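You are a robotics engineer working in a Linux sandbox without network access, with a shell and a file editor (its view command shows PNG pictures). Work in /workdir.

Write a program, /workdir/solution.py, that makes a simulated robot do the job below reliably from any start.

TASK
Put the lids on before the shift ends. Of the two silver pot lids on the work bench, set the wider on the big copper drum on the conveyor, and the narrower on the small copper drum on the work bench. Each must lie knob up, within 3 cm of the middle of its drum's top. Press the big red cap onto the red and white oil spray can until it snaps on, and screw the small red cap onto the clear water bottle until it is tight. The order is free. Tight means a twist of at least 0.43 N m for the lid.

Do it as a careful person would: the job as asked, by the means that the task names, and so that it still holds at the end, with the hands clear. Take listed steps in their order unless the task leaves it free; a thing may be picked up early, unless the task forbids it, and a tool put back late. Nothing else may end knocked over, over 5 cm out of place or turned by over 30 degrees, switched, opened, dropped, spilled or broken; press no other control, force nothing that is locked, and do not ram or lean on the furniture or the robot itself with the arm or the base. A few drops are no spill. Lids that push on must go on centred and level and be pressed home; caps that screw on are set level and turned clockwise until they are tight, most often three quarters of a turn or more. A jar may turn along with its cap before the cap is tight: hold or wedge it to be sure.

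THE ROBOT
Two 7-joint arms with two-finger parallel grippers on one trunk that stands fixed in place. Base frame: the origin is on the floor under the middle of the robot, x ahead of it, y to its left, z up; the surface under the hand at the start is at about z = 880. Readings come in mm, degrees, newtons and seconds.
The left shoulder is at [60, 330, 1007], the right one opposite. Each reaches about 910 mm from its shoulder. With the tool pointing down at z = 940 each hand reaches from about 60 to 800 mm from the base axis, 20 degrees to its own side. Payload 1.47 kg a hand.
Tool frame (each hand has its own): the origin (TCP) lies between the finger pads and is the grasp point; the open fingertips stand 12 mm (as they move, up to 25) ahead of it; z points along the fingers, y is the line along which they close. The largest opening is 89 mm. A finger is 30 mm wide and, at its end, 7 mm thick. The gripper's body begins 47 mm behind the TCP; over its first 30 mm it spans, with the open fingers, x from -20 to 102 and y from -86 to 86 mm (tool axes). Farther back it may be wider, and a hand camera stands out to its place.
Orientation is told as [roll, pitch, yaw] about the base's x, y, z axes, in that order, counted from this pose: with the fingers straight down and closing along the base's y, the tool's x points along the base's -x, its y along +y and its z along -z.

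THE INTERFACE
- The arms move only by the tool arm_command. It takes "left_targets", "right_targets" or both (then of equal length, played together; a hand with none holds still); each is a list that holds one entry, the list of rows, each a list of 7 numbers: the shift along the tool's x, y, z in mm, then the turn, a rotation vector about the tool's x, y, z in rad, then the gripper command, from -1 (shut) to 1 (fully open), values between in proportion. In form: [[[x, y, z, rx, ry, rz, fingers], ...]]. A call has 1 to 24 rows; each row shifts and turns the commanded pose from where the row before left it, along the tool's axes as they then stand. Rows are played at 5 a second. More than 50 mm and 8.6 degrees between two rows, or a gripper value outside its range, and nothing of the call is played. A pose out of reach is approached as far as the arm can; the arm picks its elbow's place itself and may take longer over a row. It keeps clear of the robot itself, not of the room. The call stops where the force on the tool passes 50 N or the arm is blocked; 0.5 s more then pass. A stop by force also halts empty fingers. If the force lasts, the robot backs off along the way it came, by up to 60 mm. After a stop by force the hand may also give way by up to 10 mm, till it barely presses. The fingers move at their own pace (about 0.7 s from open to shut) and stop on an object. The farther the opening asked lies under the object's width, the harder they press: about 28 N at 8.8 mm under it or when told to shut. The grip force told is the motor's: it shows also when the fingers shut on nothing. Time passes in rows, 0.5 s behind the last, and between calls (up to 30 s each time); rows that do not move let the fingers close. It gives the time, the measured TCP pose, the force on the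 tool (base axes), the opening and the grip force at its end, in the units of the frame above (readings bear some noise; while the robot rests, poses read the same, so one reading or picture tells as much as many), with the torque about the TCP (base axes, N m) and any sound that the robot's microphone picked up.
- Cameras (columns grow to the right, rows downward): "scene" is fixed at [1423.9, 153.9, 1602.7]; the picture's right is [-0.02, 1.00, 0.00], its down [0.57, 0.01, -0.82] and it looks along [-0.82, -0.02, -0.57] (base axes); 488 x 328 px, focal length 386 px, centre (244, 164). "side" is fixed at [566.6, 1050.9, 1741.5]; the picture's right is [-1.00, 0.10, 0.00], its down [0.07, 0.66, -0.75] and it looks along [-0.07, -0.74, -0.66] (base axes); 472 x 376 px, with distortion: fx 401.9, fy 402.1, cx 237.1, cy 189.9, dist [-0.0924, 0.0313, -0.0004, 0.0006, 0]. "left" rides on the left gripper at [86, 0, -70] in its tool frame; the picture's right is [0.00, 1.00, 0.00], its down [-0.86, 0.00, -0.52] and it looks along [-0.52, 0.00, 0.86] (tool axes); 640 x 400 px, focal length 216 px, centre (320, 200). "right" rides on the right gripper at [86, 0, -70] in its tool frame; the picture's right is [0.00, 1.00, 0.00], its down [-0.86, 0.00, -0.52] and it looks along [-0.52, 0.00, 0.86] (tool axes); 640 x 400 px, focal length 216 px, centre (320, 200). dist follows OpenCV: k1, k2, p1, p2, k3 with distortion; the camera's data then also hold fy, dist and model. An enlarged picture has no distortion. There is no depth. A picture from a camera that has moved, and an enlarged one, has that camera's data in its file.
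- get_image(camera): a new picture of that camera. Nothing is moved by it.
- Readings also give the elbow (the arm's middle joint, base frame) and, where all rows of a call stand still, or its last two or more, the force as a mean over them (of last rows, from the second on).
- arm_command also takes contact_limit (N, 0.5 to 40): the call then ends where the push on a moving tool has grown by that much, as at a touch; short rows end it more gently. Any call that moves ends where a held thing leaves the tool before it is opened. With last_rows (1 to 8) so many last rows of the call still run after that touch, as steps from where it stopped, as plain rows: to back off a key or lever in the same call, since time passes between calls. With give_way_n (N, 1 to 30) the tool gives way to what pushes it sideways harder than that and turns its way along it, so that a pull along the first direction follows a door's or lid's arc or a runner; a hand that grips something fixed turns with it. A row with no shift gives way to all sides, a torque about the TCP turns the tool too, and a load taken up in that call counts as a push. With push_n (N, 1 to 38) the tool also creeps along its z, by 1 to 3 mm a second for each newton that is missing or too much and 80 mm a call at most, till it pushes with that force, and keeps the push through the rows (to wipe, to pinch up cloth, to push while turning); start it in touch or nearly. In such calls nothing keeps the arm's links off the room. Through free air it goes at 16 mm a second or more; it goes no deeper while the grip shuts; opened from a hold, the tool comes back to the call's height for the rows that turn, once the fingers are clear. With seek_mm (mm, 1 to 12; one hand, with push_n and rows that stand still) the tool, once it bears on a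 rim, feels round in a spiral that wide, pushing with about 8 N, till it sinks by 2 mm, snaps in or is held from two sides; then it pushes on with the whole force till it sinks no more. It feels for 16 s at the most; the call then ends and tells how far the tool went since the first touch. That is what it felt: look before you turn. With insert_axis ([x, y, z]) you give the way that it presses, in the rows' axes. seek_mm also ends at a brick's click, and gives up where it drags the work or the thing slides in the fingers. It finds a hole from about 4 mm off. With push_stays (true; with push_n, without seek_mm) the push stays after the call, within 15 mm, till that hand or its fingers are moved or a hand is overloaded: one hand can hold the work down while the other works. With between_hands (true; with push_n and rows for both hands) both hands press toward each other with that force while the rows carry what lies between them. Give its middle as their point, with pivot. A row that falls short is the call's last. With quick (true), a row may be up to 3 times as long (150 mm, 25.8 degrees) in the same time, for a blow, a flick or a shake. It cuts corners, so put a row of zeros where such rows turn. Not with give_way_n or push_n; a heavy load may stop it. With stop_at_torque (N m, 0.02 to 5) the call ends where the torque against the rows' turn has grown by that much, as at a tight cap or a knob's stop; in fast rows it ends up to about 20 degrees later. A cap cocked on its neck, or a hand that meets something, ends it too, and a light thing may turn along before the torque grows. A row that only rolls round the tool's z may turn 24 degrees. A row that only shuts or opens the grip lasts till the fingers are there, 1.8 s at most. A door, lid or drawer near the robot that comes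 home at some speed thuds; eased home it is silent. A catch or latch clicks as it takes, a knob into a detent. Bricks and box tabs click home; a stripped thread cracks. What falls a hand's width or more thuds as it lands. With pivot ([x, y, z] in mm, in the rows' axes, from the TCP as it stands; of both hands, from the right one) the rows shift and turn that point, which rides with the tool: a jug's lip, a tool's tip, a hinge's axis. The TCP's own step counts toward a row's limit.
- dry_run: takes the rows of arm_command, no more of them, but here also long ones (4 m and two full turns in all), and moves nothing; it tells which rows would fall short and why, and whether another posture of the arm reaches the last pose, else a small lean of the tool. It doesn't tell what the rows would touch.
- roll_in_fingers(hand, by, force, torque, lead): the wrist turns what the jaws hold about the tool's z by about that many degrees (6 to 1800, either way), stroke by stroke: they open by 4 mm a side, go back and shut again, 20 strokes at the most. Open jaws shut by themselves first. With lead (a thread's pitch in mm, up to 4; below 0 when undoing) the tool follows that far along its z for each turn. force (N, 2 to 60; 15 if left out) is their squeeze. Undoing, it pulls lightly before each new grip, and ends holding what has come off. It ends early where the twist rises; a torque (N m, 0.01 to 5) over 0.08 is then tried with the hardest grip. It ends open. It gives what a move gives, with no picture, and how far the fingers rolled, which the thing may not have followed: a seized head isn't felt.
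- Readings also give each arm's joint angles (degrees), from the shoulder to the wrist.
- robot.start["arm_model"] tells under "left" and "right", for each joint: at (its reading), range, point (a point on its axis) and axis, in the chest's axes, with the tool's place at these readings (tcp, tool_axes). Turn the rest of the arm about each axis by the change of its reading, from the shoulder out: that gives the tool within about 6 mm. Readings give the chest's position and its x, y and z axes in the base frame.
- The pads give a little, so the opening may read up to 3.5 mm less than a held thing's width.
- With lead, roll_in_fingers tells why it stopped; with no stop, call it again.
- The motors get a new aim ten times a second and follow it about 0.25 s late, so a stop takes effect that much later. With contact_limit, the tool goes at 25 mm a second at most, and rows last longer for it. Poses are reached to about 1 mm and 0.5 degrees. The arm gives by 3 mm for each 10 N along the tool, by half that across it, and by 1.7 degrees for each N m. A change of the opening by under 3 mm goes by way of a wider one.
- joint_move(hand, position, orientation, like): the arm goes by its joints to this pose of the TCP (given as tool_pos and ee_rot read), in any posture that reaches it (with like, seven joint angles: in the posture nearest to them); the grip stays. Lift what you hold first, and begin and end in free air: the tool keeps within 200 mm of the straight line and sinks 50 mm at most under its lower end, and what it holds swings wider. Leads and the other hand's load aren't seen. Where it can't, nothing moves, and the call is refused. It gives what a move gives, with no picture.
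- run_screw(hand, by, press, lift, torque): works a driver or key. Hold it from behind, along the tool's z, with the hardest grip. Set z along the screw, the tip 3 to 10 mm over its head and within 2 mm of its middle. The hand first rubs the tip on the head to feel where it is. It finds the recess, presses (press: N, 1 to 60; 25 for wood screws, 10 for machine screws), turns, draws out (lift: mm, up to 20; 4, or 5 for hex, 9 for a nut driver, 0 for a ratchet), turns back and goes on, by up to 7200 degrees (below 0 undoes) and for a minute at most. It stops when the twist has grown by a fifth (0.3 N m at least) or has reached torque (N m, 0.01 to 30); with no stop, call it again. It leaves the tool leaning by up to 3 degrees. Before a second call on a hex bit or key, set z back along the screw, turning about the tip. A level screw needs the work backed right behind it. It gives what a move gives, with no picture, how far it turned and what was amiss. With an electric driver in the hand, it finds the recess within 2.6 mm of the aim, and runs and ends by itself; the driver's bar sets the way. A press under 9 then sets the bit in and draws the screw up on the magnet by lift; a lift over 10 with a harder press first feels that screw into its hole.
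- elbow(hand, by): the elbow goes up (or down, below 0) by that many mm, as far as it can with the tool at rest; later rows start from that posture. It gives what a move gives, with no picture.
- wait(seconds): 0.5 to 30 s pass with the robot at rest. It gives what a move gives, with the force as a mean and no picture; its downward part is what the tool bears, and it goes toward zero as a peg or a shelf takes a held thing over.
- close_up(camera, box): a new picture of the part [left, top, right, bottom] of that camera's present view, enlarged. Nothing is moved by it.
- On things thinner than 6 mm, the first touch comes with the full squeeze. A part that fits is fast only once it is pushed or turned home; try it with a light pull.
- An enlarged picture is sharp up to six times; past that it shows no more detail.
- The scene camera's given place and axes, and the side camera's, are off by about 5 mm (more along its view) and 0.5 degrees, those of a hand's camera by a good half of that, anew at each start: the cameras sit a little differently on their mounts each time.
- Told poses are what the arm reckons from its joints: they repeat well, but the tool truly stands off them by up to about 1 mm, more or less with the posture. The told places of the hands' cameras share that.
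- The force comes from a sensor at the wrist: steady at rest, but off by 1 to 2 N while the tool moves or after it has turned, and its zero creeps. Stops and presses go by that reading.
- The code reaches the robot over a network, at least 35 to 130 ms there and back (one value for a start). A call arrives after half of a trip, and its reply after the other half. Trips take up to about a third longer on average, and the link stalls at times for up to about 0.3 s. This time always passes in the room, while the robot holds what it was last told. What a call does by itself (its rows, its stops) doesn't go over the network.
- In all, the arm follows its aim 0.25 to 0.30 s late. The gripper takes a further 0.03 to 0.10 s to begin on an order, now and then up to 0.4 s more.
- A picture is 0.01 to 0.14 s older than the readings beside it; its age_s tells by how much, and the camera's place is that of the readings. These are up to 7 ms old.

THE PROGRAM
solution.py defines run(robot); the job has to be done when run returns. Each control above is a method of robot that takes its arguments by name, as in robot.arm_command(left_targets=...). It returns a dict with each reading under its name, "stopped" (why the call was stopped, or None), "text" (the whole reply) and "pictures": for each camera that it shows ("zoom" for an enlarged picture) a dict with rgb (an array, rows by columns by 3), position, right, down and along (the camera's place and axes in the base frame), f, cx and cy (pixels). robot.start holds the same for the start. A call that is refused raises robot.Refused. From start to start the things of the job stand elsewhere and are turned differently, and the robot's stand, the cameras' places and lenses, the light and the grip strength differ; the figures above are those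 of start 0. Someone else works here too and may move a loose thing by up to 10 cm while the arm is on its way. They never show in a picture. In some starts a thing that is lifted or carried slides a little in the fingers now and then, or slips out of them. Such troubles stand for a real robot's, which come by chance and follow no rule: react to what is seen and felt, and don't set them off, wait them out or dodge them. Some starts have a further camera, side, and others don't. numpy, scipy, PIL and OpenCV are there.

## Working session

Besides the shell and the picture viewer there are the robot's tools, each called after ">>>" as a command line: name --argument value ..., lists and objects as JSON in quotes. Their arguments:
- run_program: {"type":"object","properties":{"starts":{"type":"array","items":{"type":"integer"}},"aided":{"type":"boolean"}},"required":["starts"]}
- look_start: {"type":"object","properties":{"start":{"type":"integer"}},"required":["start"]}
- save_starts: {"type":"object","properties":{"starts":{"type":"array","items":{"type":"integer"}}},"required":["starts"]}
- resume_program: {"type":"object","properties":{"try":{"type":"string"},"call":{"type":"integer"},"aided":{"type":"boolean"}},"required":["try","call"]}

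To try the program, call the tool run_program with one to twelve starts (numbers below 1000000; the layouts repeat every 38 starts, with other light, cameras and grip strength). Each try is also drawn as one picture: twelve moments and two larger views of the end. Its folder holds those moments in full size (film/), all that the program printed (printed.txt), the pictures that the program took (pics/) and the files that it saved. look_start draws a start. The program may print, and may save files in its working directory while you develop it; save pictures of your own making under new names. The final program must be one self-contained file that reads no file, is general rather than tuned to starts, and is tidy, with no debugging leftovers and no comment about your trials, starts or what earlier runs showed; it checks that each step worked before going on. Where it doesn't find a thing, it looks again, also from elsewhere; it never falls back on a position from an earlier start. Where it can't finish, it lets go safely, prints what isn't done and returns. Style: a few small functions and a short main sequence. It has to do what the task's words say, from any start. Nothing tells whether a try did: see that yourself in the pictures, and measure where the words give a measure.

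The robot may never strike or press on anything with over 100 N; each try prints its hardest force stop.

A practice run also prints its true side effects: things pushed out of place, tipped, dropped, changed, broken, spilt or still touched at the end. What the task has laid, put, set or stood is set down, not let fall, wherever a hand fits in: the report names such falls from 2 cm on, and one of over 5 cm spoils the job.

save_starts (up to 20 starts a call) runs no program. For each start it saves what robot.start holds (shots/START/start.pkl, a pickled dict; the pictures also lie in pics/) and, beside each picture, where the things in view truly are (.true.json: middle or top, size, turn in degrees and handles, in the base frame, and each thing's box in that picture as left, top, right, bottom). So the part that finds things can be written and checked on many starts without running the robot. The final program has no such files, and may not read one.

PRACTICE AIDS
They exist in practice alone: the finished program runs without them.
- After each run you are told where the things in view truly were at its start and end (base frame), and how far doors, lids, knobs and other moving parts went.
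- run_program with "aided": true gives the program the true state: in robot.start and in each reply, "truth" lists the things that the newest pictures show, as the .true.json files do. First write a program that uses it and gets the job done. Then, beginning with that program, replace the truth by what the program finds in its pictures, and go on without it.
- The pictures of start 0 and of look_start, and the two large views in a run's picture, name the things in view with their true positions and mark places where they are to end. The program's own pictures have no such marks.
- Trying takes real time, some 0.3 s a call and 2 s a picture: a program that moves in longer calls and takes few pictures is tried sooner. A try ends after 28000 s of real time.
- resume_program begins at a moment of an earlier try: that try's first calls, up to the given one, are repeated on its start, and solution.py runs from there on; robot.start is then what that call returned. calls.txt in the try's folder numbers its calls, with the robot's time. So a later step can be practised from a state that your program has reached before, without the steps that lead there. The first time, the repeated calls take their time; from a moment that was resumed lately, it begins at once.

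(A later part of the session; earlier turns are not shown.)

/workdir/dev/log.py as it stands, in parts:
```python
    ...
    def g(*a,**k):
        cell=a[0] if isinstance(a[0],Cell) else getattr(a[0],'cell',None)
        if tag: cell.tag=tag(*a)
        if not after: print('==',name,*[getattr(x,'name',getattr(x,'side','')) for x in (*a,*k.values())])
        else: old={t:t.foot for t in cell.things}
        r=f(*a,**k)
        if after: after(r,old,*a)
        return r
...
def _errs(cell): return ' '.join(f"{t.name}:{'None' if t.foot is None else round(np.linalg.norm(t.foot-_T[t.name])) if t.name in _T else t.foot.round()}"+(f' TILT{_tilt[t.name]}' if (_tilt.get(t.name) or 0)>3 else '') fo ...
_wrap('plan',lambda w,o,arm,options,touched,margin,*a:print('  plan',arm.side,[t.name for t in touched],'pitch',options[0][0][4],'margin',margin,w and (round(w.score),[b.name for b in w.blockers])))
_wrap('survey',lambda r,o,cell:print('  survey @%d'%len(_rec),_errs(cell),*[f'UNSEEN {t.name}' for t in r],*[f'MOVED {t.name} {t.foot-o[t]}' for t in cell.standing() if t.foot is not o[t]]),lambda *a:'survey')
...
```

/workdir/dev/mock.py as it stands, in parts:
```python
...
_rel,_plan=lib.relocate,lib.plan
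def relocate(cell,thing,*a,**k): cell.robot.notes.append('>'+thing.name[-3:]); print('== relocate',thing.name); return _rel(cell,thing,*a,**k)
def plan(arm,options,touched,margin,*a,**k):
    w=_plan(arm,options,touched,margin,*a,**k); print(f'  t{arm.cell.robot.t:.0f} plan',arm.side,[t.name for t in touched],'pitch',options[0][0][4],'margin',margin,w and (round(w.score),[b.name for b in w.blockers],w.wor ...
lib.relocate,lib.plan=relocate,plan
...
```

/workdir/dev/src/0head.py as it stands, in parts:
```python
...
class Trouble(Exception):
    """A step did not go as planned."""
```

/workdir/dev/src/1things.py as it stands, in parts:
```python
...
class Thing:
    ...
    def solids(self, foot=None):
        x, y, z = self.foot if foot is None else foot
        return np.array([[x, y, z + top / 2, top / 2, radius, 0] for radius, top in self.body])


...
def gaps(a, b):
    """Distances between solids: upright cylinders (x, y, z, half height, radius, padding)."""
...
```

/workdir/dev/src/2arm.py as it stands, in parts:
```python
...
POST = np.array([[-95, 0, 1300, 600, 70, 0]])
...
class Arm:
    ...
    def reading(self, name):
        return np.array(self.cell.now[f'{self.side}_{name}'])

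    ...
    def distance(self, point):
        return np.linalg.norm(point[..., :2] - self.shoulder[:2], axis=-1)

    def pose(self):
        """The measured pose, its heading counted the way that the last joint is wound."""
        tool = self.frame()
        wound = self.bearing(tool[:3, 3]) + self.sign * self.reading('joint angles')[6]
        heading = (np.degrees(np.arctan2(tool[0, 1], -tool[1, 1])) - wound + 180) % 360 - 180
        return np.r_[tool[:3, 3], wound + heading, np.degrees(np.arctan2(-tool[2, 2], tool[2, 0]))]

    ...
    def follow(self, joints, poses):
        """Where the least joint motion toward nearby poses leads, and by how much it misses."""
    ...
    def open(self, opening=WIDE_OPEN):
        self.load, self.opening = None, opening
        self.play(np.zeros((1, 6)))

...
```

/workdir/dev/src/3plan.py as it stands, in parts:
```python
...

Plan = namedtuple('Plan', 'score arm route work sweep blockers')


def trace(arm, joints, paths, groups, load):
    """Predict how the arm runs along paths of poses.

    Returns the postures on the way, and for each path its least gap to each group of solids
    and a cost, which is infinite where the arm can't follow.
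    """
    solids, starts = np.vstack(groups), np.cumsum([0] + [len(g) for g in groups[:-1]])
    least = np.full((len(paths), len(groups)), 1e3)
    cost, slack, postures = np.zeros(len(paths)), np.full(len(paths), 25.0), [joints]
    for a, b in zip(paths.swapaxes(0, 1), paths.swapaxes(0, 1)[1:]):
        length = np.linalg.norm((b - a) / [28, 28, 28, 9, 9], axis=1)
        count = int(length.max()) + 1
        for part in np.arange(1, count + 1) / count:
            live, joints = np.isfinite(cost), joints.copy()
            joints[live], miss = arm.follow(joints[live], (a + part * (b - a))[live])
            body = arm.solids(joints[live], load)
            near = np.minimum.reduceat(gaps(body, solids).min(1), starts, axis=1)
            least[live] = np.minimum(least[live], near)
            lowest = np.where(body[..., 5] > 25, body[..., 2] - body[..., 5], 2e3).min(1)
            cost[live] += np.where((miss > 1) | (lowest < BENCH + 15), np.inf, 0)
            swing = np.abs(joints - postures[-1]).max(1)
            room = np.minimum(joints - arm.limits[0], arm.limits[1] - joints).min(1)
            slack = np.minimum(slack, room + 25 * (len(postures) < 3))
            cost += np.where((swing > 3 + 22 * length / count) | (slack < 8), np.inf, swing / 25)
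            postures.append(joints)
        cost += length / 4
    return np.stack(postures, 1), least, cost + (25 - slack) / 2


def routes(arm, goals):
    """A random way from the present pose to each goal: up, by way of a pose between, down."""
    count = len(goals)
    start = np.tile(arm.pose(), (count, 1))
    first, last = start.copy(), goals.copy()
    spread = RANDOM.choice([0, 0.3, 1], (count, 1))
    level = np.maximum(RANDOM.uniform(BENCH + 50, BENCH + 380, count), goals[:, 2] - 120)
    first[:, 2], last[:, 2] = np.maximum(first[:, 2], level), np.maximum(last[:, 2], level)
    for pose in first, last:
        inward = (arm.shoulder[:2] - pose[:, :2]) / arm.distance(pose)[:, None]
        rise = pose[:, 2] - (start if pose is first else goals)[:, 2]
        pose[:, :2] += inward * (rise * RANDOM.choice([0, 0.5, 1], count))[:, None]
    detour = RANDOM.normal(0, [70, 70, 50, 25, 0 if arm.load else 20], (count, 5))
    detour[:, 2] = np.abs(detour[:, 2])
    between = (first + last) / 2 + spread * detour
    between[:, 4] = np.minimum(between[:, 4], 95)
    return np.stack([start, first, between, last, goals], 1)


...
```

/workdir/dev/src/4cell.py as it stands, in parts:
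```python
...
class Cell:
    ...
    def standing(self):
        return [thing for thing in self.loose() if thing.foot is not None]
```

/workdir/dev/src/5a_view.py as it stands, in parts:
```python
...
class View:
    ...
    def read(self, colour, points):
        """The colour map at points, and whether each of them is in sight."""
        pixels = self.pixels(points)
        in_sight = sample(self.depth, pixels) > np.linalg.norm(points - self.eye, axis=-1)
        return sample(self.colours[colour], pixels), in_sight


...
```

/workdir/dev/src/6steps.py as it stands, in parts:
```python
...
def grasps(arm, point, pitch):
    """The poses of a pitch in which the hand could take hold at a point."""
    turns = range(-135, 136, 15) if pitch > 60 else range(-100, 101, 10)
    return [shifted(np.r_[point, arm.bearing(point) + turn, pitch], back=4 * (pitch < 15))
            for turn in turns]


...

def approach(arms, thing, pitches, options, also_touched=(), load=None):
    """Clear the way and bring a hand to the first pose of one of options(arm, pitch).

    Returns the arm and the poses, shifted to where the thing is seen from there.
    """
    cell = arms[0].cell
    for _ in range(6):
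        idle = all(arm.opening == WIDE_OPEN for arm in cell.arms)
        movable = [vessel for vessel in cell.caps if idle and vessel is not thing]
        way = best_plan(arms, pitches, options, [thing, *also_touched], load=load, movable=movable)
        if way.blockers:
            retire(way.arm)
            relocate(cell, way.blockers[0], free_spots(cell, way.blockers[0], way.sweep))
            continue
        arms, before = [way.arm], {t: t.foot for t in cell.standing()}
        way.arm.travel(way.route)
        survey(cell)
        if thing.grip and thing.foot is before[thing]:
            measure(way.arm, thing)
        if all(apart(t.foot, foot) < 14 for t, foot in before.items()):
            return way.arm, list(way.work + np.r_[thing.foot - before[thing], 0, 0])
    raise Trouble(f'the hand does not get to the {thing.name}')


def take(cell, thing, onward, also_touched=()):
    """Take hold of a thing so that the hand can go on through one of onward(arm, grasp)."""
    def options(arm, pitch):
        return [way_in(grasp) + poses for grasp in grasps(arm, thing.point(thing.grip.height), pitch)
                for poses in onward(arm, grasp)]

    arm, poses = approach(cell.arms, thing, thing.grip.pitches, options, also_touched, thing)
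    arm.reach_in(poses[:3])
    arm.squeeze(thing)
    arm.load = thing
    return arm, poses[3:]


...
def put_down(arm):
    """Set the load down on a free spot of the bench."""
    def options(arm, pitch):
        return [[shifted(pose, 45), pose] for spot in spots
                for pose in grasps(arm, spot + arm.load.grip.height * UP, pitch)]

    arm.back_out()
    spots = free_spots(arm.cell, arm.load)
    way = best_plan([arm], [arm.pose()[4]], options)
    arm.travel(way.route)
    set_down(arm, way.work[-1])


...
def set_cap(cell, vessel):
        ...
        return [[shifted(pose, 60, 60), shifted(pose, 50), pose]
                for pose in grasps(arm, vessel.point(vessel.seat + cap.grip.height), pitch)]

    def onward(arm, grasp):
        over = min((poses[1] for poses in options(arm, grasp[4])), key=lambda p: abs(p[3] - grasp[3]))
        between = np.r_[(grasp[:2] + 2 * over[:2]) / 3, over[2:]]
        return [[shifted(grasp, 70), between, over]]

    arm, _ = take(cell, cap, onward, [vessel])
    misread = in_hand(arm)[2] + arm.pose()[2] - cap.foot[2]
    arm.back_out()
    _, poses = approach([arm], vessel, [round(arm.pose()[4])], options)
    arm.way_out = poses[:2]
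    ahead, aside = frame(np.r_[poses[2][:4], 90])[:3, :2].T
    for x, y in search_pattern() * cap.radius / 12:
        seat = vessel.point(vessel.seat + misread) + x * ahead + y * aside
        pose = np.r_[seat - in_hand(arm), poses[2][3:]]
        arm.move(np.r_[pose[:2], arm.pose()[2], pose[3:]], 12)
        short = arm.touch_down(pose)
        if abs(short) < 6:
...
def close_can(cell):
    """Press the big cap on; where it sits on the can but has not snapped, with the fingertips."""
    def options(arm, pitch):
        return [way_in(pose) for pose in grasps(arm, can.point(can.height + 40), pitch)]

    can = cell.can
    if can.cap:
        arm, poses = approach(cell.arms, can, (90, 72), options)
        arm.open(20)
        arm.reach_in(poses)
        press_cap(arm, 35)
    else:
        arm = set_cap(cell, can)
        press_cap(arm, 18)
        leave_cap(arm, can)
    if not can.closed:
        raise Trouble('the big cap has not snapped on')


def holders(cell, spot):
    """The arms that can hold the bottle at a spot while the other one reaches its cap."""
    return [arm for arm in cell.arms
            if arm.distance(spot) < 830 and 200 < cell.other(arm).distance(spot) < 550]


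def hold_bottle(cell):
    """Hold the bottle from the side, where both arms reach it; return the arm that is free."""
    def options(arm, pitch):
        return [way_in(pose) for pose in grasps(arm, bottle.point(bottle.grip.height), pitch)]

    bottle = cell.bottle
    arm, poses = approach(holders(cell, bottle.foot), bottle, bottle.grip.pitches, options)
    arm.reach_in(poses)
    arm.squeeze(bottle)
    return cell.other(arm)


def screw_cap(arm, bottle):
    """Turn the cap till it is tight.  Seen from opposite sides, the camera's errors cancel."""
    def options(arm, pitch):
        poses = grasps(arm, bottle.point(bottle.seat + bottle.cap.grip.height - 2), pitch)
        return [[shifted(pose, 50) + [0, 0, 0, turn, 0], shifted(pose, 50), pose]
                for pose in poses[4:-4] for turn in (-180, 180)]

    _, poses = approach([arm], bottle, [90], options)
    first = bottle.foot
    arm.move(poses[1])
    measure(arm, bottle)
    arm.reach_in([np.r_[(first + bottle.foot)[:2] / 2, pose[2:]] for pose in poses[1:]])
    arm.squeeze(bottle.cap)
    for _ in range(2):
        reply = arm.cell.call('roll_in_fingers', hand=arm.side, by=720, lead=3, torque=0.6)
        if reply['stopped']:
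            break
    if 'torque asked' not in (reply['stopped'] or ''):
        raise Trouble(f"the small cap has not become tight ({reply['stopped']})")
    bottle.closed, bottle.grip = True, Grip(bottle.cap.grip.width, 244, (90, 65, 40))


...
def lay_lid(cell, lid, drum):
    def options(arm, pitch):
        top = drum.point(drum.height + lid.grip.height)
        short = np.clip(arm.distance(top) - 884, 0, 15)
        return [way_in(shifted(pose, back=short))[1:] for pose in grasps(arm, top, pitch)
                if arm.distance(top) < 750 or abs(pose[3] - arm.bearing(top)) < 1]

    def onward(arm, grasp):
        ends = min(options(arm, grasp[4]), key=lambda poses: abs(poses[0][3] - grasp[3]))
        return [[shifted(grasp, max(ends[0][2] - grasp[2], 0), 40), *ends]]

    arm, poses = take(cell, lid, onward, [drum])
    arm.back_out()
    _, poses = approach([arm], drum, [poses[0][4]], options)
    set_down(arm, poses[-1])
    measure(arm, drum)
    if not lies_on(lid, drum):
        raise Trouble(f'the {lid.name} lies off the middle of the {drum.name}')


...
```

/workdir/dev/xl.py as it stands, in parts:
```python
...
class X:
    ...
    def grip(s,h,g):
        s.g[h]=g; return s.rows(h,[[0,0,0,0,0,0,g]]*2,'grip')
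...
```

```bash
cd /workdir/dev && python3 - <<'E'
p='src/3plan.py'; s=open(p).read()
s=s.replace("""Plan = namedtuple('Plan', 'score arm route work sweep blockers')
""","""Stage = namedtuple('Stage', 'moves load touched')
Plan = namedtuple('Plan', 'score arm route work sweep blockers')
""")
i=s.index('def plan(arm')
s=s[:i]+'''def plan(arm, options, stages, movable, margin, tries):
    """The best of several sequences of poses, with a route to its first pose; or None.

    The stages tell what the hand carries along a sequence, and what it may come up to.
    Movable things may be in the way, at a price; the plan names them as its blockers.
    """
    things, other = arm.cell.standing(), arm.cell.other(arm)
    fixed = other.solids(other.reading('joint angles'))[0, 1::2] + [0, 0, 0, 0, 0, 12]
    groups = [thing.solids() for thing in things] + [np.vstack([POST, fixed])]
    joints = arm.reading('joint angles')
    at_start = np.array([gaps(arm.solids(joints, arm.load)[0], group).min() for group in groups])
    works = np.array(options)[np.arange(max(tries, len(options))) % len(options)]
    paths = np.hstack([routes(arm, works[:, 0]), works])
    joints, done, sweeps = np.tile(joints, (len(paths), 1)), 0, []
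    score, blocked = np.zeros(len(paths)), np.zeros((len(paths), len(groups)), bool)
    for moves, load, touched in [Stage(4, arm.load, ()), *stages]:
        postures, least, score = trace(arm, joints, paths[:, done:][:, :moves + 1], groups, load, score)
        least[(least > at_start - 1) & (done == 0) | [t in touched for t in things + [other]]] = 1e3
        blocked |= (least < margin + 5) & [t in movable for t in things + [other]]
        gap = np.where(blocked, 1e3, least).min(1)
        score += np.where(gap < margin, -np.inf, np.minimum(gap, 45))
        joints, done = postures[:, -1], done + moves
        sweeps.append((postures, load))
    score -= 150 * blocked.sum(1)
    best = score.argmax()
    if not np.isfinite(score[best]):
        return None
    sweep = np.vstack([body for postures, load in sweeps for body in arm.solids(postures[best], load)])
    return Plan(score[best], arm, paths[best, 1:5], works[best], sweep,
                [thing for thing, hit in zip(things, blocked[best]) if hit])


def best_plan(arms, pitches, options, stages=(), movable=()):
    """The best plan for options(arm, pitch), with the earliest pitch that needs nothing moved."""
    for margin, tries in (12, 200), (3, 600):
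        plans = []
        for pitch in pitches:
            plans += filter(None, [plan(arm, options(arm, pitch), stages, movable, margin, tries)
                                   for arm in arms])
            if not all(way.blockers for way in plans):
                break
        if plans:
            return max(plans, key=lambda way: way.score)
    raise Trouble('there is no clear way for the hand')


'''
s=s.replace('''def trace(arm, joints, paths, groups, load):
    """Predict how the arm runs along paths of poses.

    Returns the postures on the way, and for each path its least gap to each group of solids
    and a cost, which is infinite where the arm can't follow.
    """''','''def trace(arm, joints, paths, groups, load, score):
    """Predict how the arm runs along paths of poses.

    Returns for each path the postures on the way, its least gap to each group of solids, and
    its score less the effort; that is minus infinity where the arm can't follow.
    """''')
s=s.replace("cost, slack, postures = np.zeros(len(paths)), np.full(len(paths), 25.0), [joints]","cost, slack, postures = -score, np.full(len(paths), 25.0), [joints]")
s=s.replace("return np.stack(postures, 1), least, cost + (25 - slack) / 2","return np.stack(postures, 1), least, -cost - (25 - slack) / 2")
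s=s.replace("return np.stack([start, first, between, last, goals], 1)","return np.stack([start, first, between, last], 1)")
s=s.replace('"""A random way from the present pose to each goal: up, by way of a pose between, down."""','"""A random way from the present pose toward each goal: up, and over by way of a pose between."""')
open(p,'w').write(s)

p='src/6steps.py'; s=open(p).read()
s=s.replace("back=4 * (pitch < 15))","back=6 * (pitch < 50))")
s=s.replace("def approach(arms, thing, pitches, options, also_touched=(), load=None):","def approach(cell, arms, thing, pitches, options, later=()):")
s=s.replace("""    cell = arms[0].cell
    for _ in range(6):""","""    stages = [Stage(2, cell.arms[0].load or cell.arms[1].load, [thing]), *later]
    for _ in range(6):""")
s=s.replace("best_plan(arms, pitches, options, [thing, *also_touched], load=load, movable=movable)","best_plan(arms, pitches, options, stages, movable)")
s=s.replace("def take(cell, thing, onward, also_touched=()):","def take(cell, thing, onward, onto=None):")
s=s.replace("""    arm, poses = approach(cell.arms, thing, thing.grip.pitches, options, also_touched, thing)
""","""    later = [Stage(1, thing, [thing]), Stage(2, thing, [thing, onto]), Stage(2, None, [thing])]
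    arm, poses = approach(cell, cell.arms, thing, thing.grip.pitches, options, later)
""")
s=s.replace("take(cell, cap, onward, [vessel])","take(cell, cap, onward, vessel)").replace("take(cell, lid, onward, [drum])","take(cell, lid, onward, drum)")
s=s.replace("approach([arm], vessel","approach(cell, [arm], vessel").replace("approach(cell.arms, can","approach(cell, cell.arms, can").replace("approach(holders(","approach(cell, holders(").replace("approach([arm], bottle","approach(arm.cell, [arm], bottle").replace("approach([arm], drum","approach(cell, [arm], drum")
s=s.replace("way = best_plan([arm], [arm.pose()[4]], options)","way = best_plan([arm], [arm.pose()[4]], options, [Stage(1, arm.load, ())])")
s=s.replace("arm.distance(top) - 884, 0, 15","arm.distance(top) - 885, 0, 15")
open(p,'w').write(s)

p='mock.py'; s=open(p).read()
s=s.replace("def plan(arm,options,touched,margin,*a,**k):","def plan(arm,options,stages,movable,margin,*a,**k):").replace("_plan(arm,options,touched,margin,*a,**k)","_plan(arm,options,stages,movable,margin,*a,**k)").replace("[t.name for t in touched]","[t.name for g in stages[:1] for t in g.touched]")
open(p,'w').write(s)
p='log.py'; s=open(p).read()
s=s.replace("arm,options,touched,margin,*a:","arm,options,stages,movable,margin,*a:").replace("[t.name for t in touched]","[t.name for g in stages[:1] for t in g.touched]")
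open(p,'w').write(s)
E
time timeout 570 python3 mock.py 0,4,7,23 - 0 v | cut -c1-200 | awk 'NR<200'
```

```text
0/0 ok  297s cpu20 p120 [14, 3, 0, 0]  >can >can 
  t0 plan right [] pitch 90.0 margin 12 (28, [], array([ 380., -430., 1280.,  -95.,   90.]), array([ 380., -430., 1280.,  -95.,   90.]))
  t11 plan left [] pitch 90.0 margin 12 (28, [], array([ 380.,  430., 1280.,   95.,   90.]), array([ 380.,  430., 1280.,   95.,   90.]))
  t21 plan left [] pitch 90.0 margin 12 (39, [], array([ 470.,  230., 1280.,    0.,   90.]), array([ 470.,  230., 1280.,    0.,   90.]))
  t25 plan left [] pitch 90.0 margin 12 (39, [], array([ 380.,  430., 1280.,   95.,   90.]), array([ 380.,  430., 1280.,   95.,   90.]))
  t31 plan right [] pitch 90.0 margin 12 (39, [], array([ 470., -230., 1280.,    0.,   90.]), array([ 470., -230., 1280.,    0.,   90.]))
  t35 plan right [] pitch 90.0 margin 12 (39, [], array([ 380., -430., 1280.,  -95.,   90.]), array([ 380., -430., 1280.,  -95.,   90.]))
  t40 plan left ['big cap'] pitch 90.0 margin 12 (59, ['spray can'], array([333.,  81., 914.,  78.,  90.]), array([ 423.,   56., 1095.,   83.,   90.]))
  t40 plan right ['big cap'] pitch 90.0 margin 12 (58, ['spray can'], array([333.,  81., 914., -19.,  90.]), array([ 423.,   56., 1095.,  -13.,   90.]))
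  t40 plan left ['big cap'] pitch 72.0 margin 12 (59, ['spray can'], array([333.,  81., 914.,  48.,  72.]), array([ 423.,   56., 1095.,   53.,   72.]))
  t40 plan right ['big cap'] pitch 72.0 margin 12 (57, ['spray can'], array([333.,  81., 914., -19.,  72.]), array([ 423.,   56., 1095.,  -13.,   72.]))
  t40 plan left ['big cap'] pitch 55.0 margin 12 (60, ['spray can'], array([333.,  81., 914.,  48.,  55.]), array([ 423.,   56., 1095.,   43.,   55.]))
  t40 plan right ['big cap'] pitch 55.0 margin 12 (58, ['spray can'], array([333.,  81., 914., -14.,  55.]), array([ 423.,   56., 1095.,  -13.,   55.]))
== relocate spray can
  t40 plan left ['spray can'] pitch 90.0 margin 12 (161, [], array([ 423.,   56., 1013.,   83.,   90.]), array([ 432.,  250., 1083.,   83.,   90.]))
  t40 plan right ['spray can'] pitch 90.0 margin 12 None
  t63 plan left [] pitch 90.0 margin 12 (41, [], array([ 380.,  430., 1280.,   95.,   90.]), array([ 380.,  430., 1280.,   95.,   90.]))
  t69 plan left ['big cap'] pitch 90.0 margin 12 (209, [], array([333.,  81., 914.,  93.,  90.]), array([ 433.,  276., 1095.,   97.,   90.]))
  t69 plan right ['big cap'] pitch 90.0 margin 12 None
  t81 plan left ['spray can'] pitch 90.0 margin 12 (53, [], array([ 433.,  276., 1045.,   82.,   90.]), array([ 433.,  276., 1045.,   82.,   90.]))
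  t97 plan left [] pitch 90.0 margin 12 (41, [], array([ 380.,  430., 1280.,   95.,   90.]), array([ 380.,  430., 1280.,   95.,   90.]))
  t103 plan left ['small cap'] pitch 90.0 margin 12 None
  t103 plan right ['small cap'] pitch 90.0 margin 12 (190, [], array([546., -32., 906.,  16.,  90.]), array([ 403., -114., 1184.,   17.,   90.]))
  t116 plan right ['bottle'] pitch 90.0 margin 12 (79, [], array([ 403., -114., 1134.,  -13.,   90.]), array([ 403., -114., 1134.,  -13.,   90.]))
  t132 plan right [] pitch 90.0 margin 12 (40, [], array([ 380., -430., 1280.,  -95.,   90.]), array([ 380., -430., 1280.,  -95.,   90.]))
  t137 plan left ['bottle'] pitch 6.0 margin 12 (75, [], array([ 404., -112., 1010.,  -12.,    6.]), array([ 404., -112., 1010.,  -12.,    6.]))
  t149 plan right ['bottle'] pitch 90.0 margin 12 (57, [], array([ 410., -112., 1132.,  107.,   90.]), array([ 410., -112., 1132.,  107.,   90.]))
  t190 plan right [] pitch 90.0 margin 12 (32, [], array([ 380., -430., 1280.,  -95.,   90.]), array([ 380., -430., 1280.,  -95.,   90.]))
  t203 plan left [] pitch 90.0 margin 12 (35, [], array([ 380.,  430., 1280.,   95.,   90.]), array([ 380.,  430., 1280.,   95.,   90.]))
  t211 plan left ['wide lid'] pitch 30.0 margin 12 (55, ['spray can'], array([588., 201., 935.,  37.,  30.]), array([ 879.,   11., 1079.,  -21.,   30.]))
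  t211 plan right ['wide lid'] pitch 30.0 margin 12 (138, [], array([588., 201., 935.,  35.,  30.]), array([ 876.,   -4., 1079.,   22.,   30.]))
  t227 plan right ['big drum'] pitch 30.0 margin 12 (82, [], array([ 876.,   -4., 1079.,   22.,   30.]), array([ 876.,   -4., 1079.,   22.,   30.]))
  t238 plan right [] pitch 90.0 margin 12 (35, [], array([ 380., -430., 1280.,  -95.,   90.]), array([ 380., -430., 1280.,  -95.,   90.]))
  t245 plan left ['narrow lid'] pitch 90.0 margin 12 (209, [], array([243., 510., 935., 134.,  90.]), array([ 561.,  447., 1055.,  133.,   90.]))
  t245 plan right ['narrow lid'] pitch 90.0 margin 12 None
  t256 plan left ['small drum'] pitch 90.0 margin 12 (83, [], array([ 561.,  447., 1055.,  103.,   90.]), array([ 561.,  447., 1055.,  103.,   90.]))
  t268 plan left [] pitch 90.0 margin 12 (42, [], array([ 380.,  430., 1280.,   95.,   90.]), array([ 380.,  430., 1280.,   95.,   90.]))
== relocate spray can
  t273 plan left ['spray can'] pitch 90.0 margin 12 (183, [], array([ 434.,  278., 1013.,   82.,   90.]), array([ 417.,   25., 1083.,   82.,   90.]))
  t273 plan right ['spray can'] pitch 90.0 margin 12 None
  t291 plan left [] pitch 90.0 margin 12 (39, [], array([ 380.,  430., 1280.,   95.,   90.]), array([ 380.,  430., 1280.,   95.,   90.]))
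4/0 ok  262s cpu14 p100 [15, 6, 0, 0]   
  t0 plan right [] pitch 90.0 margin 12 (28, [], array([ 380., -430., 1280.,  -95.,   90.]), array([ 380., -430., 1280.,  -95.,   90.]))
  t11 plan left [] pitch 90.0 margin 12 (28, [], array([ 380.,  430., 1280.,   95.,   90.]), array([ 380.,  430., 1280.,   95.,   90.]))
  t22 plan left [] pitch 90.0 margin 12 (39, [], array([ 470.,  230., 1280.,    0.,   90.]), array([ 470.,  230., 1280.,    0.,   90.]))
  t26 plan left [] pitch 90.0 margin 12 (39, [], array([ 380.,  430., 1280.,   95.,   90.]), array([ 380.,  430., 1280.,   95.,   90.]))
  t31 plan right [] pitch 90.0 margin 12 (39, [], array([ 470., -230., 1280.,    0.,   90.]), array([ 470., -230., 1280.,    0.,   90.]))
  t35 plan right [] pitch 90.0 margin 12 (39, [], array([ 380., -430., 1280.,  -95.,   90.]), array([ 380., -430., 1280.,  -95.,   90.]))
  t41 plan left ['big cap'] pitch 90.0 margin 12 (163, [], array([ 385., -176.,  914., -192.,   90.]), array([ 347.,  -29., 1095., -186.,   90.]))
  t41 plan right ['big cap'] pitch 90.0 margin 12 (185, [], array([ 385., -176.,  914.,  145.,   90.]), array([ 347.,  -29., 1095.,  151.,   90.]))
  t59 plan right ['spray can'] pitch 90.0 margin 12 (54, [], array([ 347.,  -29., 1045.,  121.,   90.]), array([ 347.,  -29., 1045.,  121.,   90.]))
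  t75 plan right [] pitch 90.0 margin 12 (31, [], array([ 380., -430., 1280.,  -95.,   90.]), array([ 380., -430., 1280.,  -95.,   90.]))
  t85 plan left ['small cap'] pitch 90.0 margin 12 None
  t85 plan right ['small cap'] pitch 90.0 margin 12 (63, ['bottle'], array([ 596., -277.,  906.,  -84.,   90.]), array([ 478., -260., 1184.,  -81.,   90.]))
  t85 plan left ['small cap'] pitch 72.0 margin 12 None
  t85 plan right ['small cap'] pitch 72.0 margin 12 (162, [], array([ 596., -277.,  906.,  111.,   72.]), array([ 478., -260., 1184.,  114.,   72.]))
  t102 plan right ['bottle'] pitch 72.0 margin 12 (82, [], array([ 478., -260., 1134.,  129.,   72.]), array([ 478., -260., 1134.,  129.,   72.]))
  t117 plan right [] pitch 90.0 margin 12 (30, [], array([ 380., -430., 1280.,  -95.,   90.]), array([ 380., -430., 1280.,  -95.,   90.]))
  t126 plan left ['bottle'] pitch 6.0 margin 12 (35, [], array([ 472., -260., 1010.,  -15.,    6.]), array([ 472., -260., 1010.,  -15.,    6.]))
  t139 plan right ['bottle'] pitch 90.0 margin 12 (60, [], array([ 478., -262., 1132.,   39.,   90.]), array([ 478., -262., 1132.,   39.,   90.]))
  t179 plan right [] pitch 90.0 margin 12 (36, [], array([ 380., -430., 1280.,  -95.,   90.]), array([ 380., -430., 1280.,  -95.,   90.]))
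  t190 plan left [] pitch 90.0 margin 12 (33, [], array([ 380.,  430., 1280.,   95.,   90.]), array([ 380.,  430., 1280.,   95.,   90.]))
  t198 plan left ['wide lid'] pitch 30.0 margin 12 None
  t198 plan right ['wide lid'] pitch 30.0 margin 12 (153, [], array([627., -65., 935., -45.,  30.]), array([ 935., -246., 1079.,    5.,   30.]))
  t211 plan right ['big drum'] pitch 30.0 margin 12 (63, [], array([ 935., -246., 1079.,    5.,   30.]), array([ 935., -246., 1079.,    5.,   30.]))
  t224 plan right [] pitch 90.0 margin 12 (35, [], array([ 380., -430., 1280.,  -95.,   90.]), array([ 380., -430., 1280.,  -95.,   90.]))
  t231 plan left ['narrow lid'] pitch 90.0 margin 12 (209, [], array([334., 164., 935., 104.,  90.]), array([ 613.,  194., 1055.,  106.,   90.]))
  t231 plan right ['narrow lid'] pitch 90.0 margin 12 None
  t243 plan left ['small drum'] pitch 90.0 margin 12 (82, [], array([ 613.,  194., 1055.,  121.,   90.]), array([ 613.,  194., 1055.,  121.,   90.]))
  t256 plan left [] pitch 90.0 margin 12 (38, [], array([ 380.,  430., 1280.,   95.,   90.]), array([ 380.,  430., 1280.,   95.,   90.]))
7/0 ok  497s cpu45 p184 [4, 4, 1, 0]  >tle >can >can >tle >can >tle >tle >can >can 
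  t0 plan right [] pitch 90.0 margin 12 (28, [], array([ 380., -430., 1280.,  -95.,   90.]), array([ 380., -430., 1280.,  -95.,   90.]))
  t11 plan left [] pitch 90.0 margin 12 (28, [], array([ 380.,  430., 1280.,   95.,   90.]), array([ 380.,  430., 1280.,   95.,   90.]))
  t22 plan left [] pitch 90.0 margin 12 (39, [], array([ 470.,  230., 1280.,    0.,   90.]), array([ 470.,  230., 1280.,    0.,   90.]))
  t26 plan left [] pitch 90.0 margin 12 (39, [], array([ 380.,  430., 1280.,   95.,   90.]), array([ 380.,  430., 1280.,   95.,   90.]))
  t31 plan right [] pitch 90.0 margin 12 (39, [], array([ 470., -230., 1280.,    0.,   90.]), array([ 470., -230., 1280.,    0.,   90.]))
  t35 plan right [] pitch 90.0 margin 12 (39, [], array([ 380., -430., 1280.,  -95.,   90.]), array([ 380., -430., 1280.,  -95.,   90.]))
  t41 plan left ['big cap'] pitch 90.0 margin 12 (192, [], array([ 331., -121.,  914.,    1.,   90.]), array([ 206.,  -44., 1095.,    6.,   90.]))
  t41 plan right ['big cap'] pitch 90.0 margin 12 (60, ['bottle'], array([ 331., -121.,  914.,  -52.,   90.]), array([ 206.,  -44., 1095.,  -57.,   90.]))
  t54 plan left ['spray can'] pitch 90.0 margin 12 (54, [], array([ 206.,  -44., 1045.,   -9.,   90.]), array([ 206.,  -44., 1045.,   -9.,   90.]))
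  t70 plan left [] pitch 90.0 margin 12 (37, [], array([ 380.,  430., 1280.,   95.,   90.]), array([ 380.,  430., 1280.,   95.,   90.]))
== relocate bottle
  t78 plan left ['bottle'] pitch 6.0 margin 12 None
  t78 plan right ['bottle'] pitch 6.0 margin 12 (202, [], array([ 216., -206., 1010.,  130.,    6.]), array([ 278., -267., 1140.,  130.,    6.]))
  t104 plan right [] pitch 90.0 margin 12 (31, [], array([ 380., -430., 1280.,  -95.,   90.]), array([ 380., -430., 1280.,  -95.,   90.]))
  t115 plan left ['small cap'] pitch 90.0 margin 12 None
  t115 plan right ['small cap'] pitch 90.0 margin 12 (211, [], array([ 547., -230.,  906.,  -78.,   90.]), array([ 217., -193., 1184.,  -79.,   90.]))
  t128 plan right ['bottle'] pitch 90.0 margin 12 (82, [], array([ 217., -193., 1134.,  -94.,   90.]), array([ 217., -193., 1134.,  -94.,   90.]))
  t143 plan right [] pitch 90.0 margin 12 (40, [], array([ 380., -430., 1280.,  -95.,   90.]), array([ 380., -430., 1280.,  -95.,   90.]))
  t148 plan left ['bottle'] pitch 6.0 margin 12 (-122, ['spray can'], array([ 216., -189., 1010.,  -73.,    6.]), array([ 216., -189., 1010.,  -73.,    6.]))
  t148 plan right ['bottle'] pitch 6.0 margin 12 None
== relocate spray can
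  t148 plan left ['spray can'] pitch 90.0 margin 12 (179, [], array([ 213.,  -40., 1013.,   68.,   90.]), array([ 325.,  -26., 1083.,   68.,   90.]))
  t148 plan right ['spray can'] pitch 90.0 margin 12 (179, [], array([ 213.,  -40., 1013.,  -43.,   90.]), array([ 315.,   22., 1083.,  -43.,   90.]))
  t167 plan right [] pitch 90.0 margin 12 (38, [], array([ 380., -430., 1280.,  -95.,   90.]), array([ 380., -430., 1280.,  -95.,   90.]))
  t174 plan left ['bottle'] pitch 6.0 margin 12 (-82, ['spray can'], array([ 224., -193., 1010., -163.,    6.]), array([ 224., -193., 1010., -163.,    6.]))
  t174 plan right ['bottle'] pitch 6.0 margin 12 None
== relocate spray can
  t174 plan left ['spray can'] pitch 90.0 margin 12 (177, [], array([ 336.,    3., 1013.,   10.,   90.]), array([ 201.,  -23., 1083.,   10.,   90.]))
  t174 plan right ['spray can'] pitch 90.0 margin 12 (178, [], array([ 336.,    3., 1013.,  -25.,   90.]), array([ 513., -209., 1083.,  -25.,   90.]))
  t199 plan right [] pitch 90.0 margin 12 (39, [], array([ 380., -430., 1280.,  -95.,   90.]), array([ 380., -430., 1280.,  -95.,   90.]))
  t205 plan left ['bottle'] pitch 6.0 margin 12 (47, [], array([ 221., -189., 1010., -113.,    6.]), array([ 221., -189., 1010., -113.,    6.]))
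  t205 plan right ['bottle'] pitch 6.0 margin 12 None
  t220 plan right ['bottle'] pitch 90.0 margin 12 (67, [], array([ 217., -193., 1132.,   86.,   90.]), array([ 217., -193., 1132.,   86.,   90.]))
  t260 plan right [] pitch 90.0 margin 12 (35, [], array([ 380., -430., 1280.,  -95.,   90.]), array([ 380., -430., 1280.,  -95.,   90.]))
  t273 plan left [] pitch 90.0 margin 12 (29, [], array([ 380.,  430., 1280.,   95.,   90.]), array([ 380.,  430., 1280.,   95.,   90.]))
  t283 plan left ['wide lid'] pitch 30.0 margin 12 None
  t283 plan right ['wide lid'] pitch 30.0 margin 12 (53, ['bottle'], array([495., -10., 935., -24.,  30.]), array([ 916., -143., 1079.,   12.,   30.]))
  t283 plan left ['wide lid'] pitch 22.0 margin 12 None
  t283 plan right ['wide lid'] pitch 22.0 margin 12 (52, ['bottle'], array([495., -11., 935., -14.,  22.]), array([ 916., -143., 1079.,   12.,   22.]))
  t283 plan left ['wide lid'] pitch 38.0 margin 12 None
  t283 plan right ['wide lid'] pitch 38.0 margin 12 None
== relocate bottle
  t283 plan left ['bottle'] pitch 90.0 margin 12 (210, [], array([ 218., -194., 1124.,   17.,   90.]), array([ 234., -171., 1194.,   17.,   90.]))
  t283 plan right ['bottle'] pitch 90.0 margin 12 (216, [], array([ 218., -194., 1124.,  -79.,   90.]), array([ 221., -115., 1194.,  -79.,   90.]))
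  t299 plan right [] pitch 90.0 margin 12 (40, [], array([ 380., -430., 1280.,  -95.,   90.]), array([ 380., -430., 1280.,  -95.,   90.]))
  t305 plan left ['wide lid'] pitch 30.0 margin 12 None
  t305 plan right ['wide lid'] pitch 30.0 margin 12 (194, [], array([495., -10., 935., -24.,  30.]), array([ 916., -143., 1079.,   12.,   30.]))
  t318 plan right ['big drum'] pitch 30.0 margin 12 (76, [], array([ 916., -143., 1079.,   12.,   30.]), array([ 916., -143., 1079.,   12.,   30.]))
  t331 plan right [] pitch 90.0 margin 12 (35, [], array([ 380., -430., 1280.,  -95.,   90.]), array([ 380., -430., 1280.,  -95.,   90.]))
  t338 plan left ['narrow lid'] pitch 90.0 margin 12 (209, [], array([245., 125., 935.,  87.,  90.]), array([ 495.,  247., 1055.,   94.,   90.]))
  t338 plan right ['narrow lid'] pitch 90.0 margin 12 None
  t349 plan left ['small drum'] pitch 90.0 margin 12 (83, [], array([ 495.,  247., 1055.,   79.,   90.]), array([ 495.,  247., 1055.,   79.,   90.]))
  t361 plan left [] pitch 90.0 margin 12 (41, [], array([ 380.,  430., 1280.,   95.,   90.]), array([ 380.,  430., 1280.,   95.,   90.]))
== relocate spray can
  t367 plan left ['spray can'] pitch 90.0 margin 12 None
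  t367 plan right ['spray can'] pitch 90.0 margin 12 (31, ['bottle'], array([ 540., -221., 1013.,  -77.,   90.]), array([ 206.,  -10., 1083.,  -77.,   90.]))
  t367 plan left ['spray can'] pitch 60.0 margin 12 (24, ['bottle'], array([ 540., -221., 1013.,  -29.,   60.]), array([ 187.,  -24., 1083.,  -29.,   60.]))
  t367 plan right ['spray can'] pitch 60.0 margin 12 (30, ['bottle'], array([ 540., -221., 1013.,  -57.,   60.]), array([ 197.,  -14., 1083.,  -57.,   60.]))
  t367 plan left ['spray can'] pitch 10.0 margin 12 None
  t367 plan right ['spray can'] pitch 10.0 margin 12 (33, ['bottle'], array([ 543., -227., 1013.,  113.,   10.]), array([ 248., -123., 1143.,  113.,   10.]))
== relocate bottle
  t367 plan left ['bottle'] pitch 90.0 margin 12 (209, [], array([ 226., -144., 1124.,  -11.,   90.]), array([ 388.,   22., 1194.,  -11.,   90.]))
  t367 plan right ['bottle'] pitch 90.0 margin 12 (212, [], array([ 226., -144., 1124.,  -27.,   90.]), array([ 335.,   64., 1194.,  -27.,   90.]))
  t385 plan right [] pitch 90.0 margin 12 (38, [], array([ 380., -430., 1280.,  -95.,   90.]), array([ 380., -430., 1280.,  -95.,   90.]))
  t391 plan left ['spray can'] pitch 90.0 margin 12 None
  t391 plan right ['spray can'] pitch 90.0 margin 12 (181, [], array([ 540., -221., 1013.,  -77.,   90.]), array([ 206.,  -10., 1083.,  -77.,   90.]))
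  t410 plan right [] pitch 90.0 margin 12 (38, [], array([ 380., -430., 1280.,  -95.,   90.]), array([ 380., -430., 1280.,  -95.,   90.]))
== relocate bottle
  t417 plan left ['bottle'] pitch 90.0 margin 12 (61, ['spray can'], array([ 361.,   50., 1124.,   17.,   90.]), array([ 182., -207., 1194.,   17.,   90.]))
  t417 plan right ['bottle'] pitch 90.0 margin 12 (60, ['spray can'], array([ 361.,   50., 1124.,   -8.,   90.]), array([ 181., -194., 1194.,   -8.,   90.]))
  t417 plan left ['bottle'] pitch 65.0 margin 12 (60, ['spray can'], array([ 361.,   50., 1124.,  -13.,   65.]), array([ 181., -192., 1194.,  -13.,   65.]))
  t417 plan right ['bottle'] pitch 65.0 margin 12 (60, ['spray can'], array([ 361.,   50., 1124.,   -8.,   65.]), array([ 181., -194., 1194.,   -8.,   65.]))
  t417 plan left ['bottle'] pitch 40.0 margin 12 (56, ['spray can'], array([ 360.,   56., 1124.,  -73.,   40.]), array([ 191., -135., 1234.,  -73.,   40.]))
  t417 plan right ['bottle'] pitch 40.0 margin 12 (58, ['spray can'], array([ 355.,   51., 1124.,   -8.,   40.]), array([ 145., -189., 1234.,   -8.,   40.]))
== relocate spray can
  t417 plan left ['spray can'] pitch 90.0 margin 12 (176, [], array([ 213.,  -39., 1013.,  -82.,   90.]), array([ 433.,  -88., 1083.,  -82.,   90.]))
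  t417 plan right ['spray can'] pitch 90.0 margin 12 (180, [], array([ 213.,  -39., 1013.,  -73.,   90.]), array([ 397., -118., 1083.,  -73.,   90.]))
  t437 plan right [] pitch 90.0 margin 12 (40, [], array([ 380., -430., 1280.,  -95.,   90.]), array([ 380., -430., 1280.,  -95.,   90.]))
  t443 plan left ['bottle'] pitch 90.0 margin 12 (211, [], array([ 361.,   50., 1124.,   17.,   90.]), array([ 182., -207., 1194.,   17.,   90.]))
  t443 plan right ['bottle'] pitch 90.0 margin 12 (210, [], array([ 361.,   50., 1124.,  -23.,   90.]), array([ 183., -186., 1194.,  -23.,   90.]))
  t463 plan left [] pitch 90.0 margin 12 (35, [], array([ 380.,  430., 1280.,   95.,   90.]), array([ 380.,  430., 1280.,   95.,   90.]))
== relocate spray can
  t470 plan left ['spray can'] pitch 90.0 margin 12 (178, [], array([ 406., -147., 1013.,   51.,   90.]), array([ 194.,  -62., 1083.,   51.,   90.]))
  t470 plan right ['spray can'] pitch 90.0 margin 12 (179, [], array([ 406., -147., 1013.,   28.,   90.]), array([ 187.,  -53., 1083.,   28.,   90.]))
  t490 plan right [] pitch 90.0 margin 12 (36, [], array([ 380., -430., 1280.,  -95.,   90.]), array([ 380., -430., 1280.,  -95.,   90.]))
23/0 ok  322s cpu17 p126 [9, 3, 2, 0]  >tle REACH left [ 624.   74. 1125.  113.   90.] >tle 
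  t0 plan right [] pitch 90.0 margin 12 (28, [], array([ 380., -430., 1280.,  -95.,   90.]), array([ 380., -430., 1280.,  -95.,   90.]))
  t11 plan left [] pitch 90.0 margin 12 (28, [], array([ 380.,  430., 1280.,   95.,   90.]), array([ 380.,  430., 1280.,   95.,   90.]))
  t22 plan left [] pitch 90.0 margin 12 (39, [], array([ 470.,  230., 1280.,    0.,   90.]), array([ 470.,  230., 1280.,    0.,   90.]))
  t26 plan left [] pitch 90.0 margin 12 (39, [], array([ 380.,  430., 1280.,   95.,   90.]), array([ 380.,  430., 1280.,   95.,   90.]))
  t31 plan right [] pitch 90.0 margin 12 (39, [], array([ 470., -230., 1280.,    0.,   90.]), array([ 470., -230., 1280.,    0.,   90.]))
  t35 plan right [] pitch 90.0 margin 12 (39, [], array([ 380., -430., 1280.,  -95.,   90.]), array([ 380., -430., 1280.,  -95.,   90.]))
  t41 plan left ['big cap'] pitch 90.0 margin 12 (204, [], array([ 375., -270.,  914.,  -17.,   90.]), array([ 460., -124., 1095.,  -19.,   90.]))
  t41 plan right ['big cap'] pitch 90.0 margin 12 (210, [], array([ 375., -270.,  914.,  -94.,   90.]), array([ 460., -124., 1095.,  -93.,   90.]))
  t53 plan right ['spray can'] pitch 90.0 margin 12 (53, [], array([ 460., -124., 1045., -108.,   90.]), array([ 460., -124., 1045., -108.,   90.]))
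  t69 plan right [] pitch 90.0 margin 12 (38, [], array([ 380., -430., 1280.,  -95.,   90.]), array([ 380., -430., 1280.,  -95.,   90.]))
== relocate bottle
  t76 plan left ['bottle'] pitch 6.0 margin 12 (151, [], array([ 329., -516., 1010.,  -62.,    6.]), array([ 316., -361., 1140.,  -62.,    6.]))
  t76 plan right ['bottle'] pitch 6.0 margin 12 (201, [], array([ 331., -515., 1010.,  -85.,    6.]), array([ 351., -351., 1140.,  -85.,    6.]))
  t101 plan right [] pitch 90.0 margin 12 (40, [], array([ 380., -430., 1280.,  -95.,   90.]), array([ 380., -430., 1280.,  -95.,   90.]))
  t107 plan left ['small cap'] pitch 90.0 margin 12 None
  t107 plan right ['small cap'] pitch 90.0 margin 12 (212, [], array([ 597., -380.,  906.,  -95.,   90.]), array([ 359., -446., 1184.,  -96.,   90.]))
  t120 plan right ['bottle'] pitch 90.0 margin 12 (84, [], array([ 359., -446., 1134., -126.,   90.]), array([ 359., -446., 1134., -126.,   90.]))
  t134 plan right [] pitch 90.0 margin 12 (42, [], array([ 380., -430., 1280.,  -95.,   90.]), array([ 380., -430., 1280.,  -95.,   90.]))
Looking again, as there is no clear way for the hand.
  t138 plan left [] pitch 90.0 margin 12 (35, [], array([ 360.,  120., 1280.,  -70.,   90.]), array([ 360.,  120., 1280.,  -70.,   90.]))
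  t144 plan left [] pitch 90.0 margin 12 (35, [], array([ 380.,  430., 1280.,   95.,   90.]), array([ 380.,  430., 1280.,   95.,   90.]))
  t152 plan right [] pitch 90.0 margin 12 (35, [], array([ 360., -120., 1280.,   70.,   90.]), array([ 360., -120., 1280.,   70.,   90.]))
  t158 plan right [] pitch 90.0 margin 12 (35, [], array([ 380., -430., 1280.,  -95.,   90.]), array([ 380., -430., 1280.,  -95.,   90.]))
  t166 plan left ['bottle'] pitch 6.0 margin 12 (69, [], array([ 356., -431., 1010.,  -59.,    6.]), array([ 356., -431., 1010.,  -59.,    6.]))
  t180 plan right ['bottle'] pitch 90.0 margin 12 (59, [], array([ 359., -446., 1132.,  -96.,   90.]), array([ 359., -446., 1132.,  -96.,   90.]))
  t223 plan right [] pitch 90.0 margin 12 (43, [], array([ 380., -430., 1280.,  -95.,   90.]), array([ 380., -430., 1280.,  -95.,   90.]))
  t231 plan left [] pitch 90.0 margin 12 (30, [], array([ 380.,  430., 1280.,   95.,   90.]), array([ 380.,  430., 1280.,   95.,   90.]))
  t240 plan left ['wide lid'] pitch 30.0 margin 12 None
  t240 plan right ['wide lid'] pitch 30.0 margin 12 (196, [], array([ 605., -199.,  935.,  104.,   30.]), array([ 903., -256., 1079.,    5.,   30.]))
  t255 plan right ['big drum'] pitch 30.0 margin 12 (80, [], array([ 903., -256., 1079.,    5.,   30.]), array([ 903., -256., 1079.,    5.,   30.]))
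  t268 plan right [] pitch 90.0 margin 12 (35, [], array([ 380., -430., 1280.,  -95.,   90.]), array([ 380., -430., 1280.,  -95.,   90.]))
  t274 plan left ['narrow lid'] pitch 90.0 margin 12 (208, [], array([344., 195., 935., 110.,  90.]), array([ 612.,  101., 1055.,  113.,   90.]))
  t274 plan right ['narrow lid'] pitch 90.0 margin 12 None
  t285 plan left ['small drum'] pitch 90.0 margin 12 (82, [], array([ 612.,  101., 1055.,  113.,   90.]), array([ 612.,  101., 1055.,  113.,   90.]))
  t297 plan left [] pitch 90.0 margin 12 (38, [], array([ 380.,  430., 1280.,   95.,   90.]), array([ 380.,  430., 1280.,   95.,   90.]))
== relocate bottle
  t303 plan left ['bottle'] pitch 90.0 margin 12 None
  t303 plan right ['bottle'] pitch 90.0 margin 12 (218, [], array([ 358., -444., 1124.,  -96.,   90.]), array([ 336., -496., 1194.,  -96.,   90.]))
  t319 plan right [] pitch 90.0 margin 12 (43, [], array([ 380., -430., 1280.,  -95.,   90.]), array([ 380., -430., 1280.,  -95.,   90.]))
real	0m59.589s
user	1m16.557s
sys	0m19.009s
```

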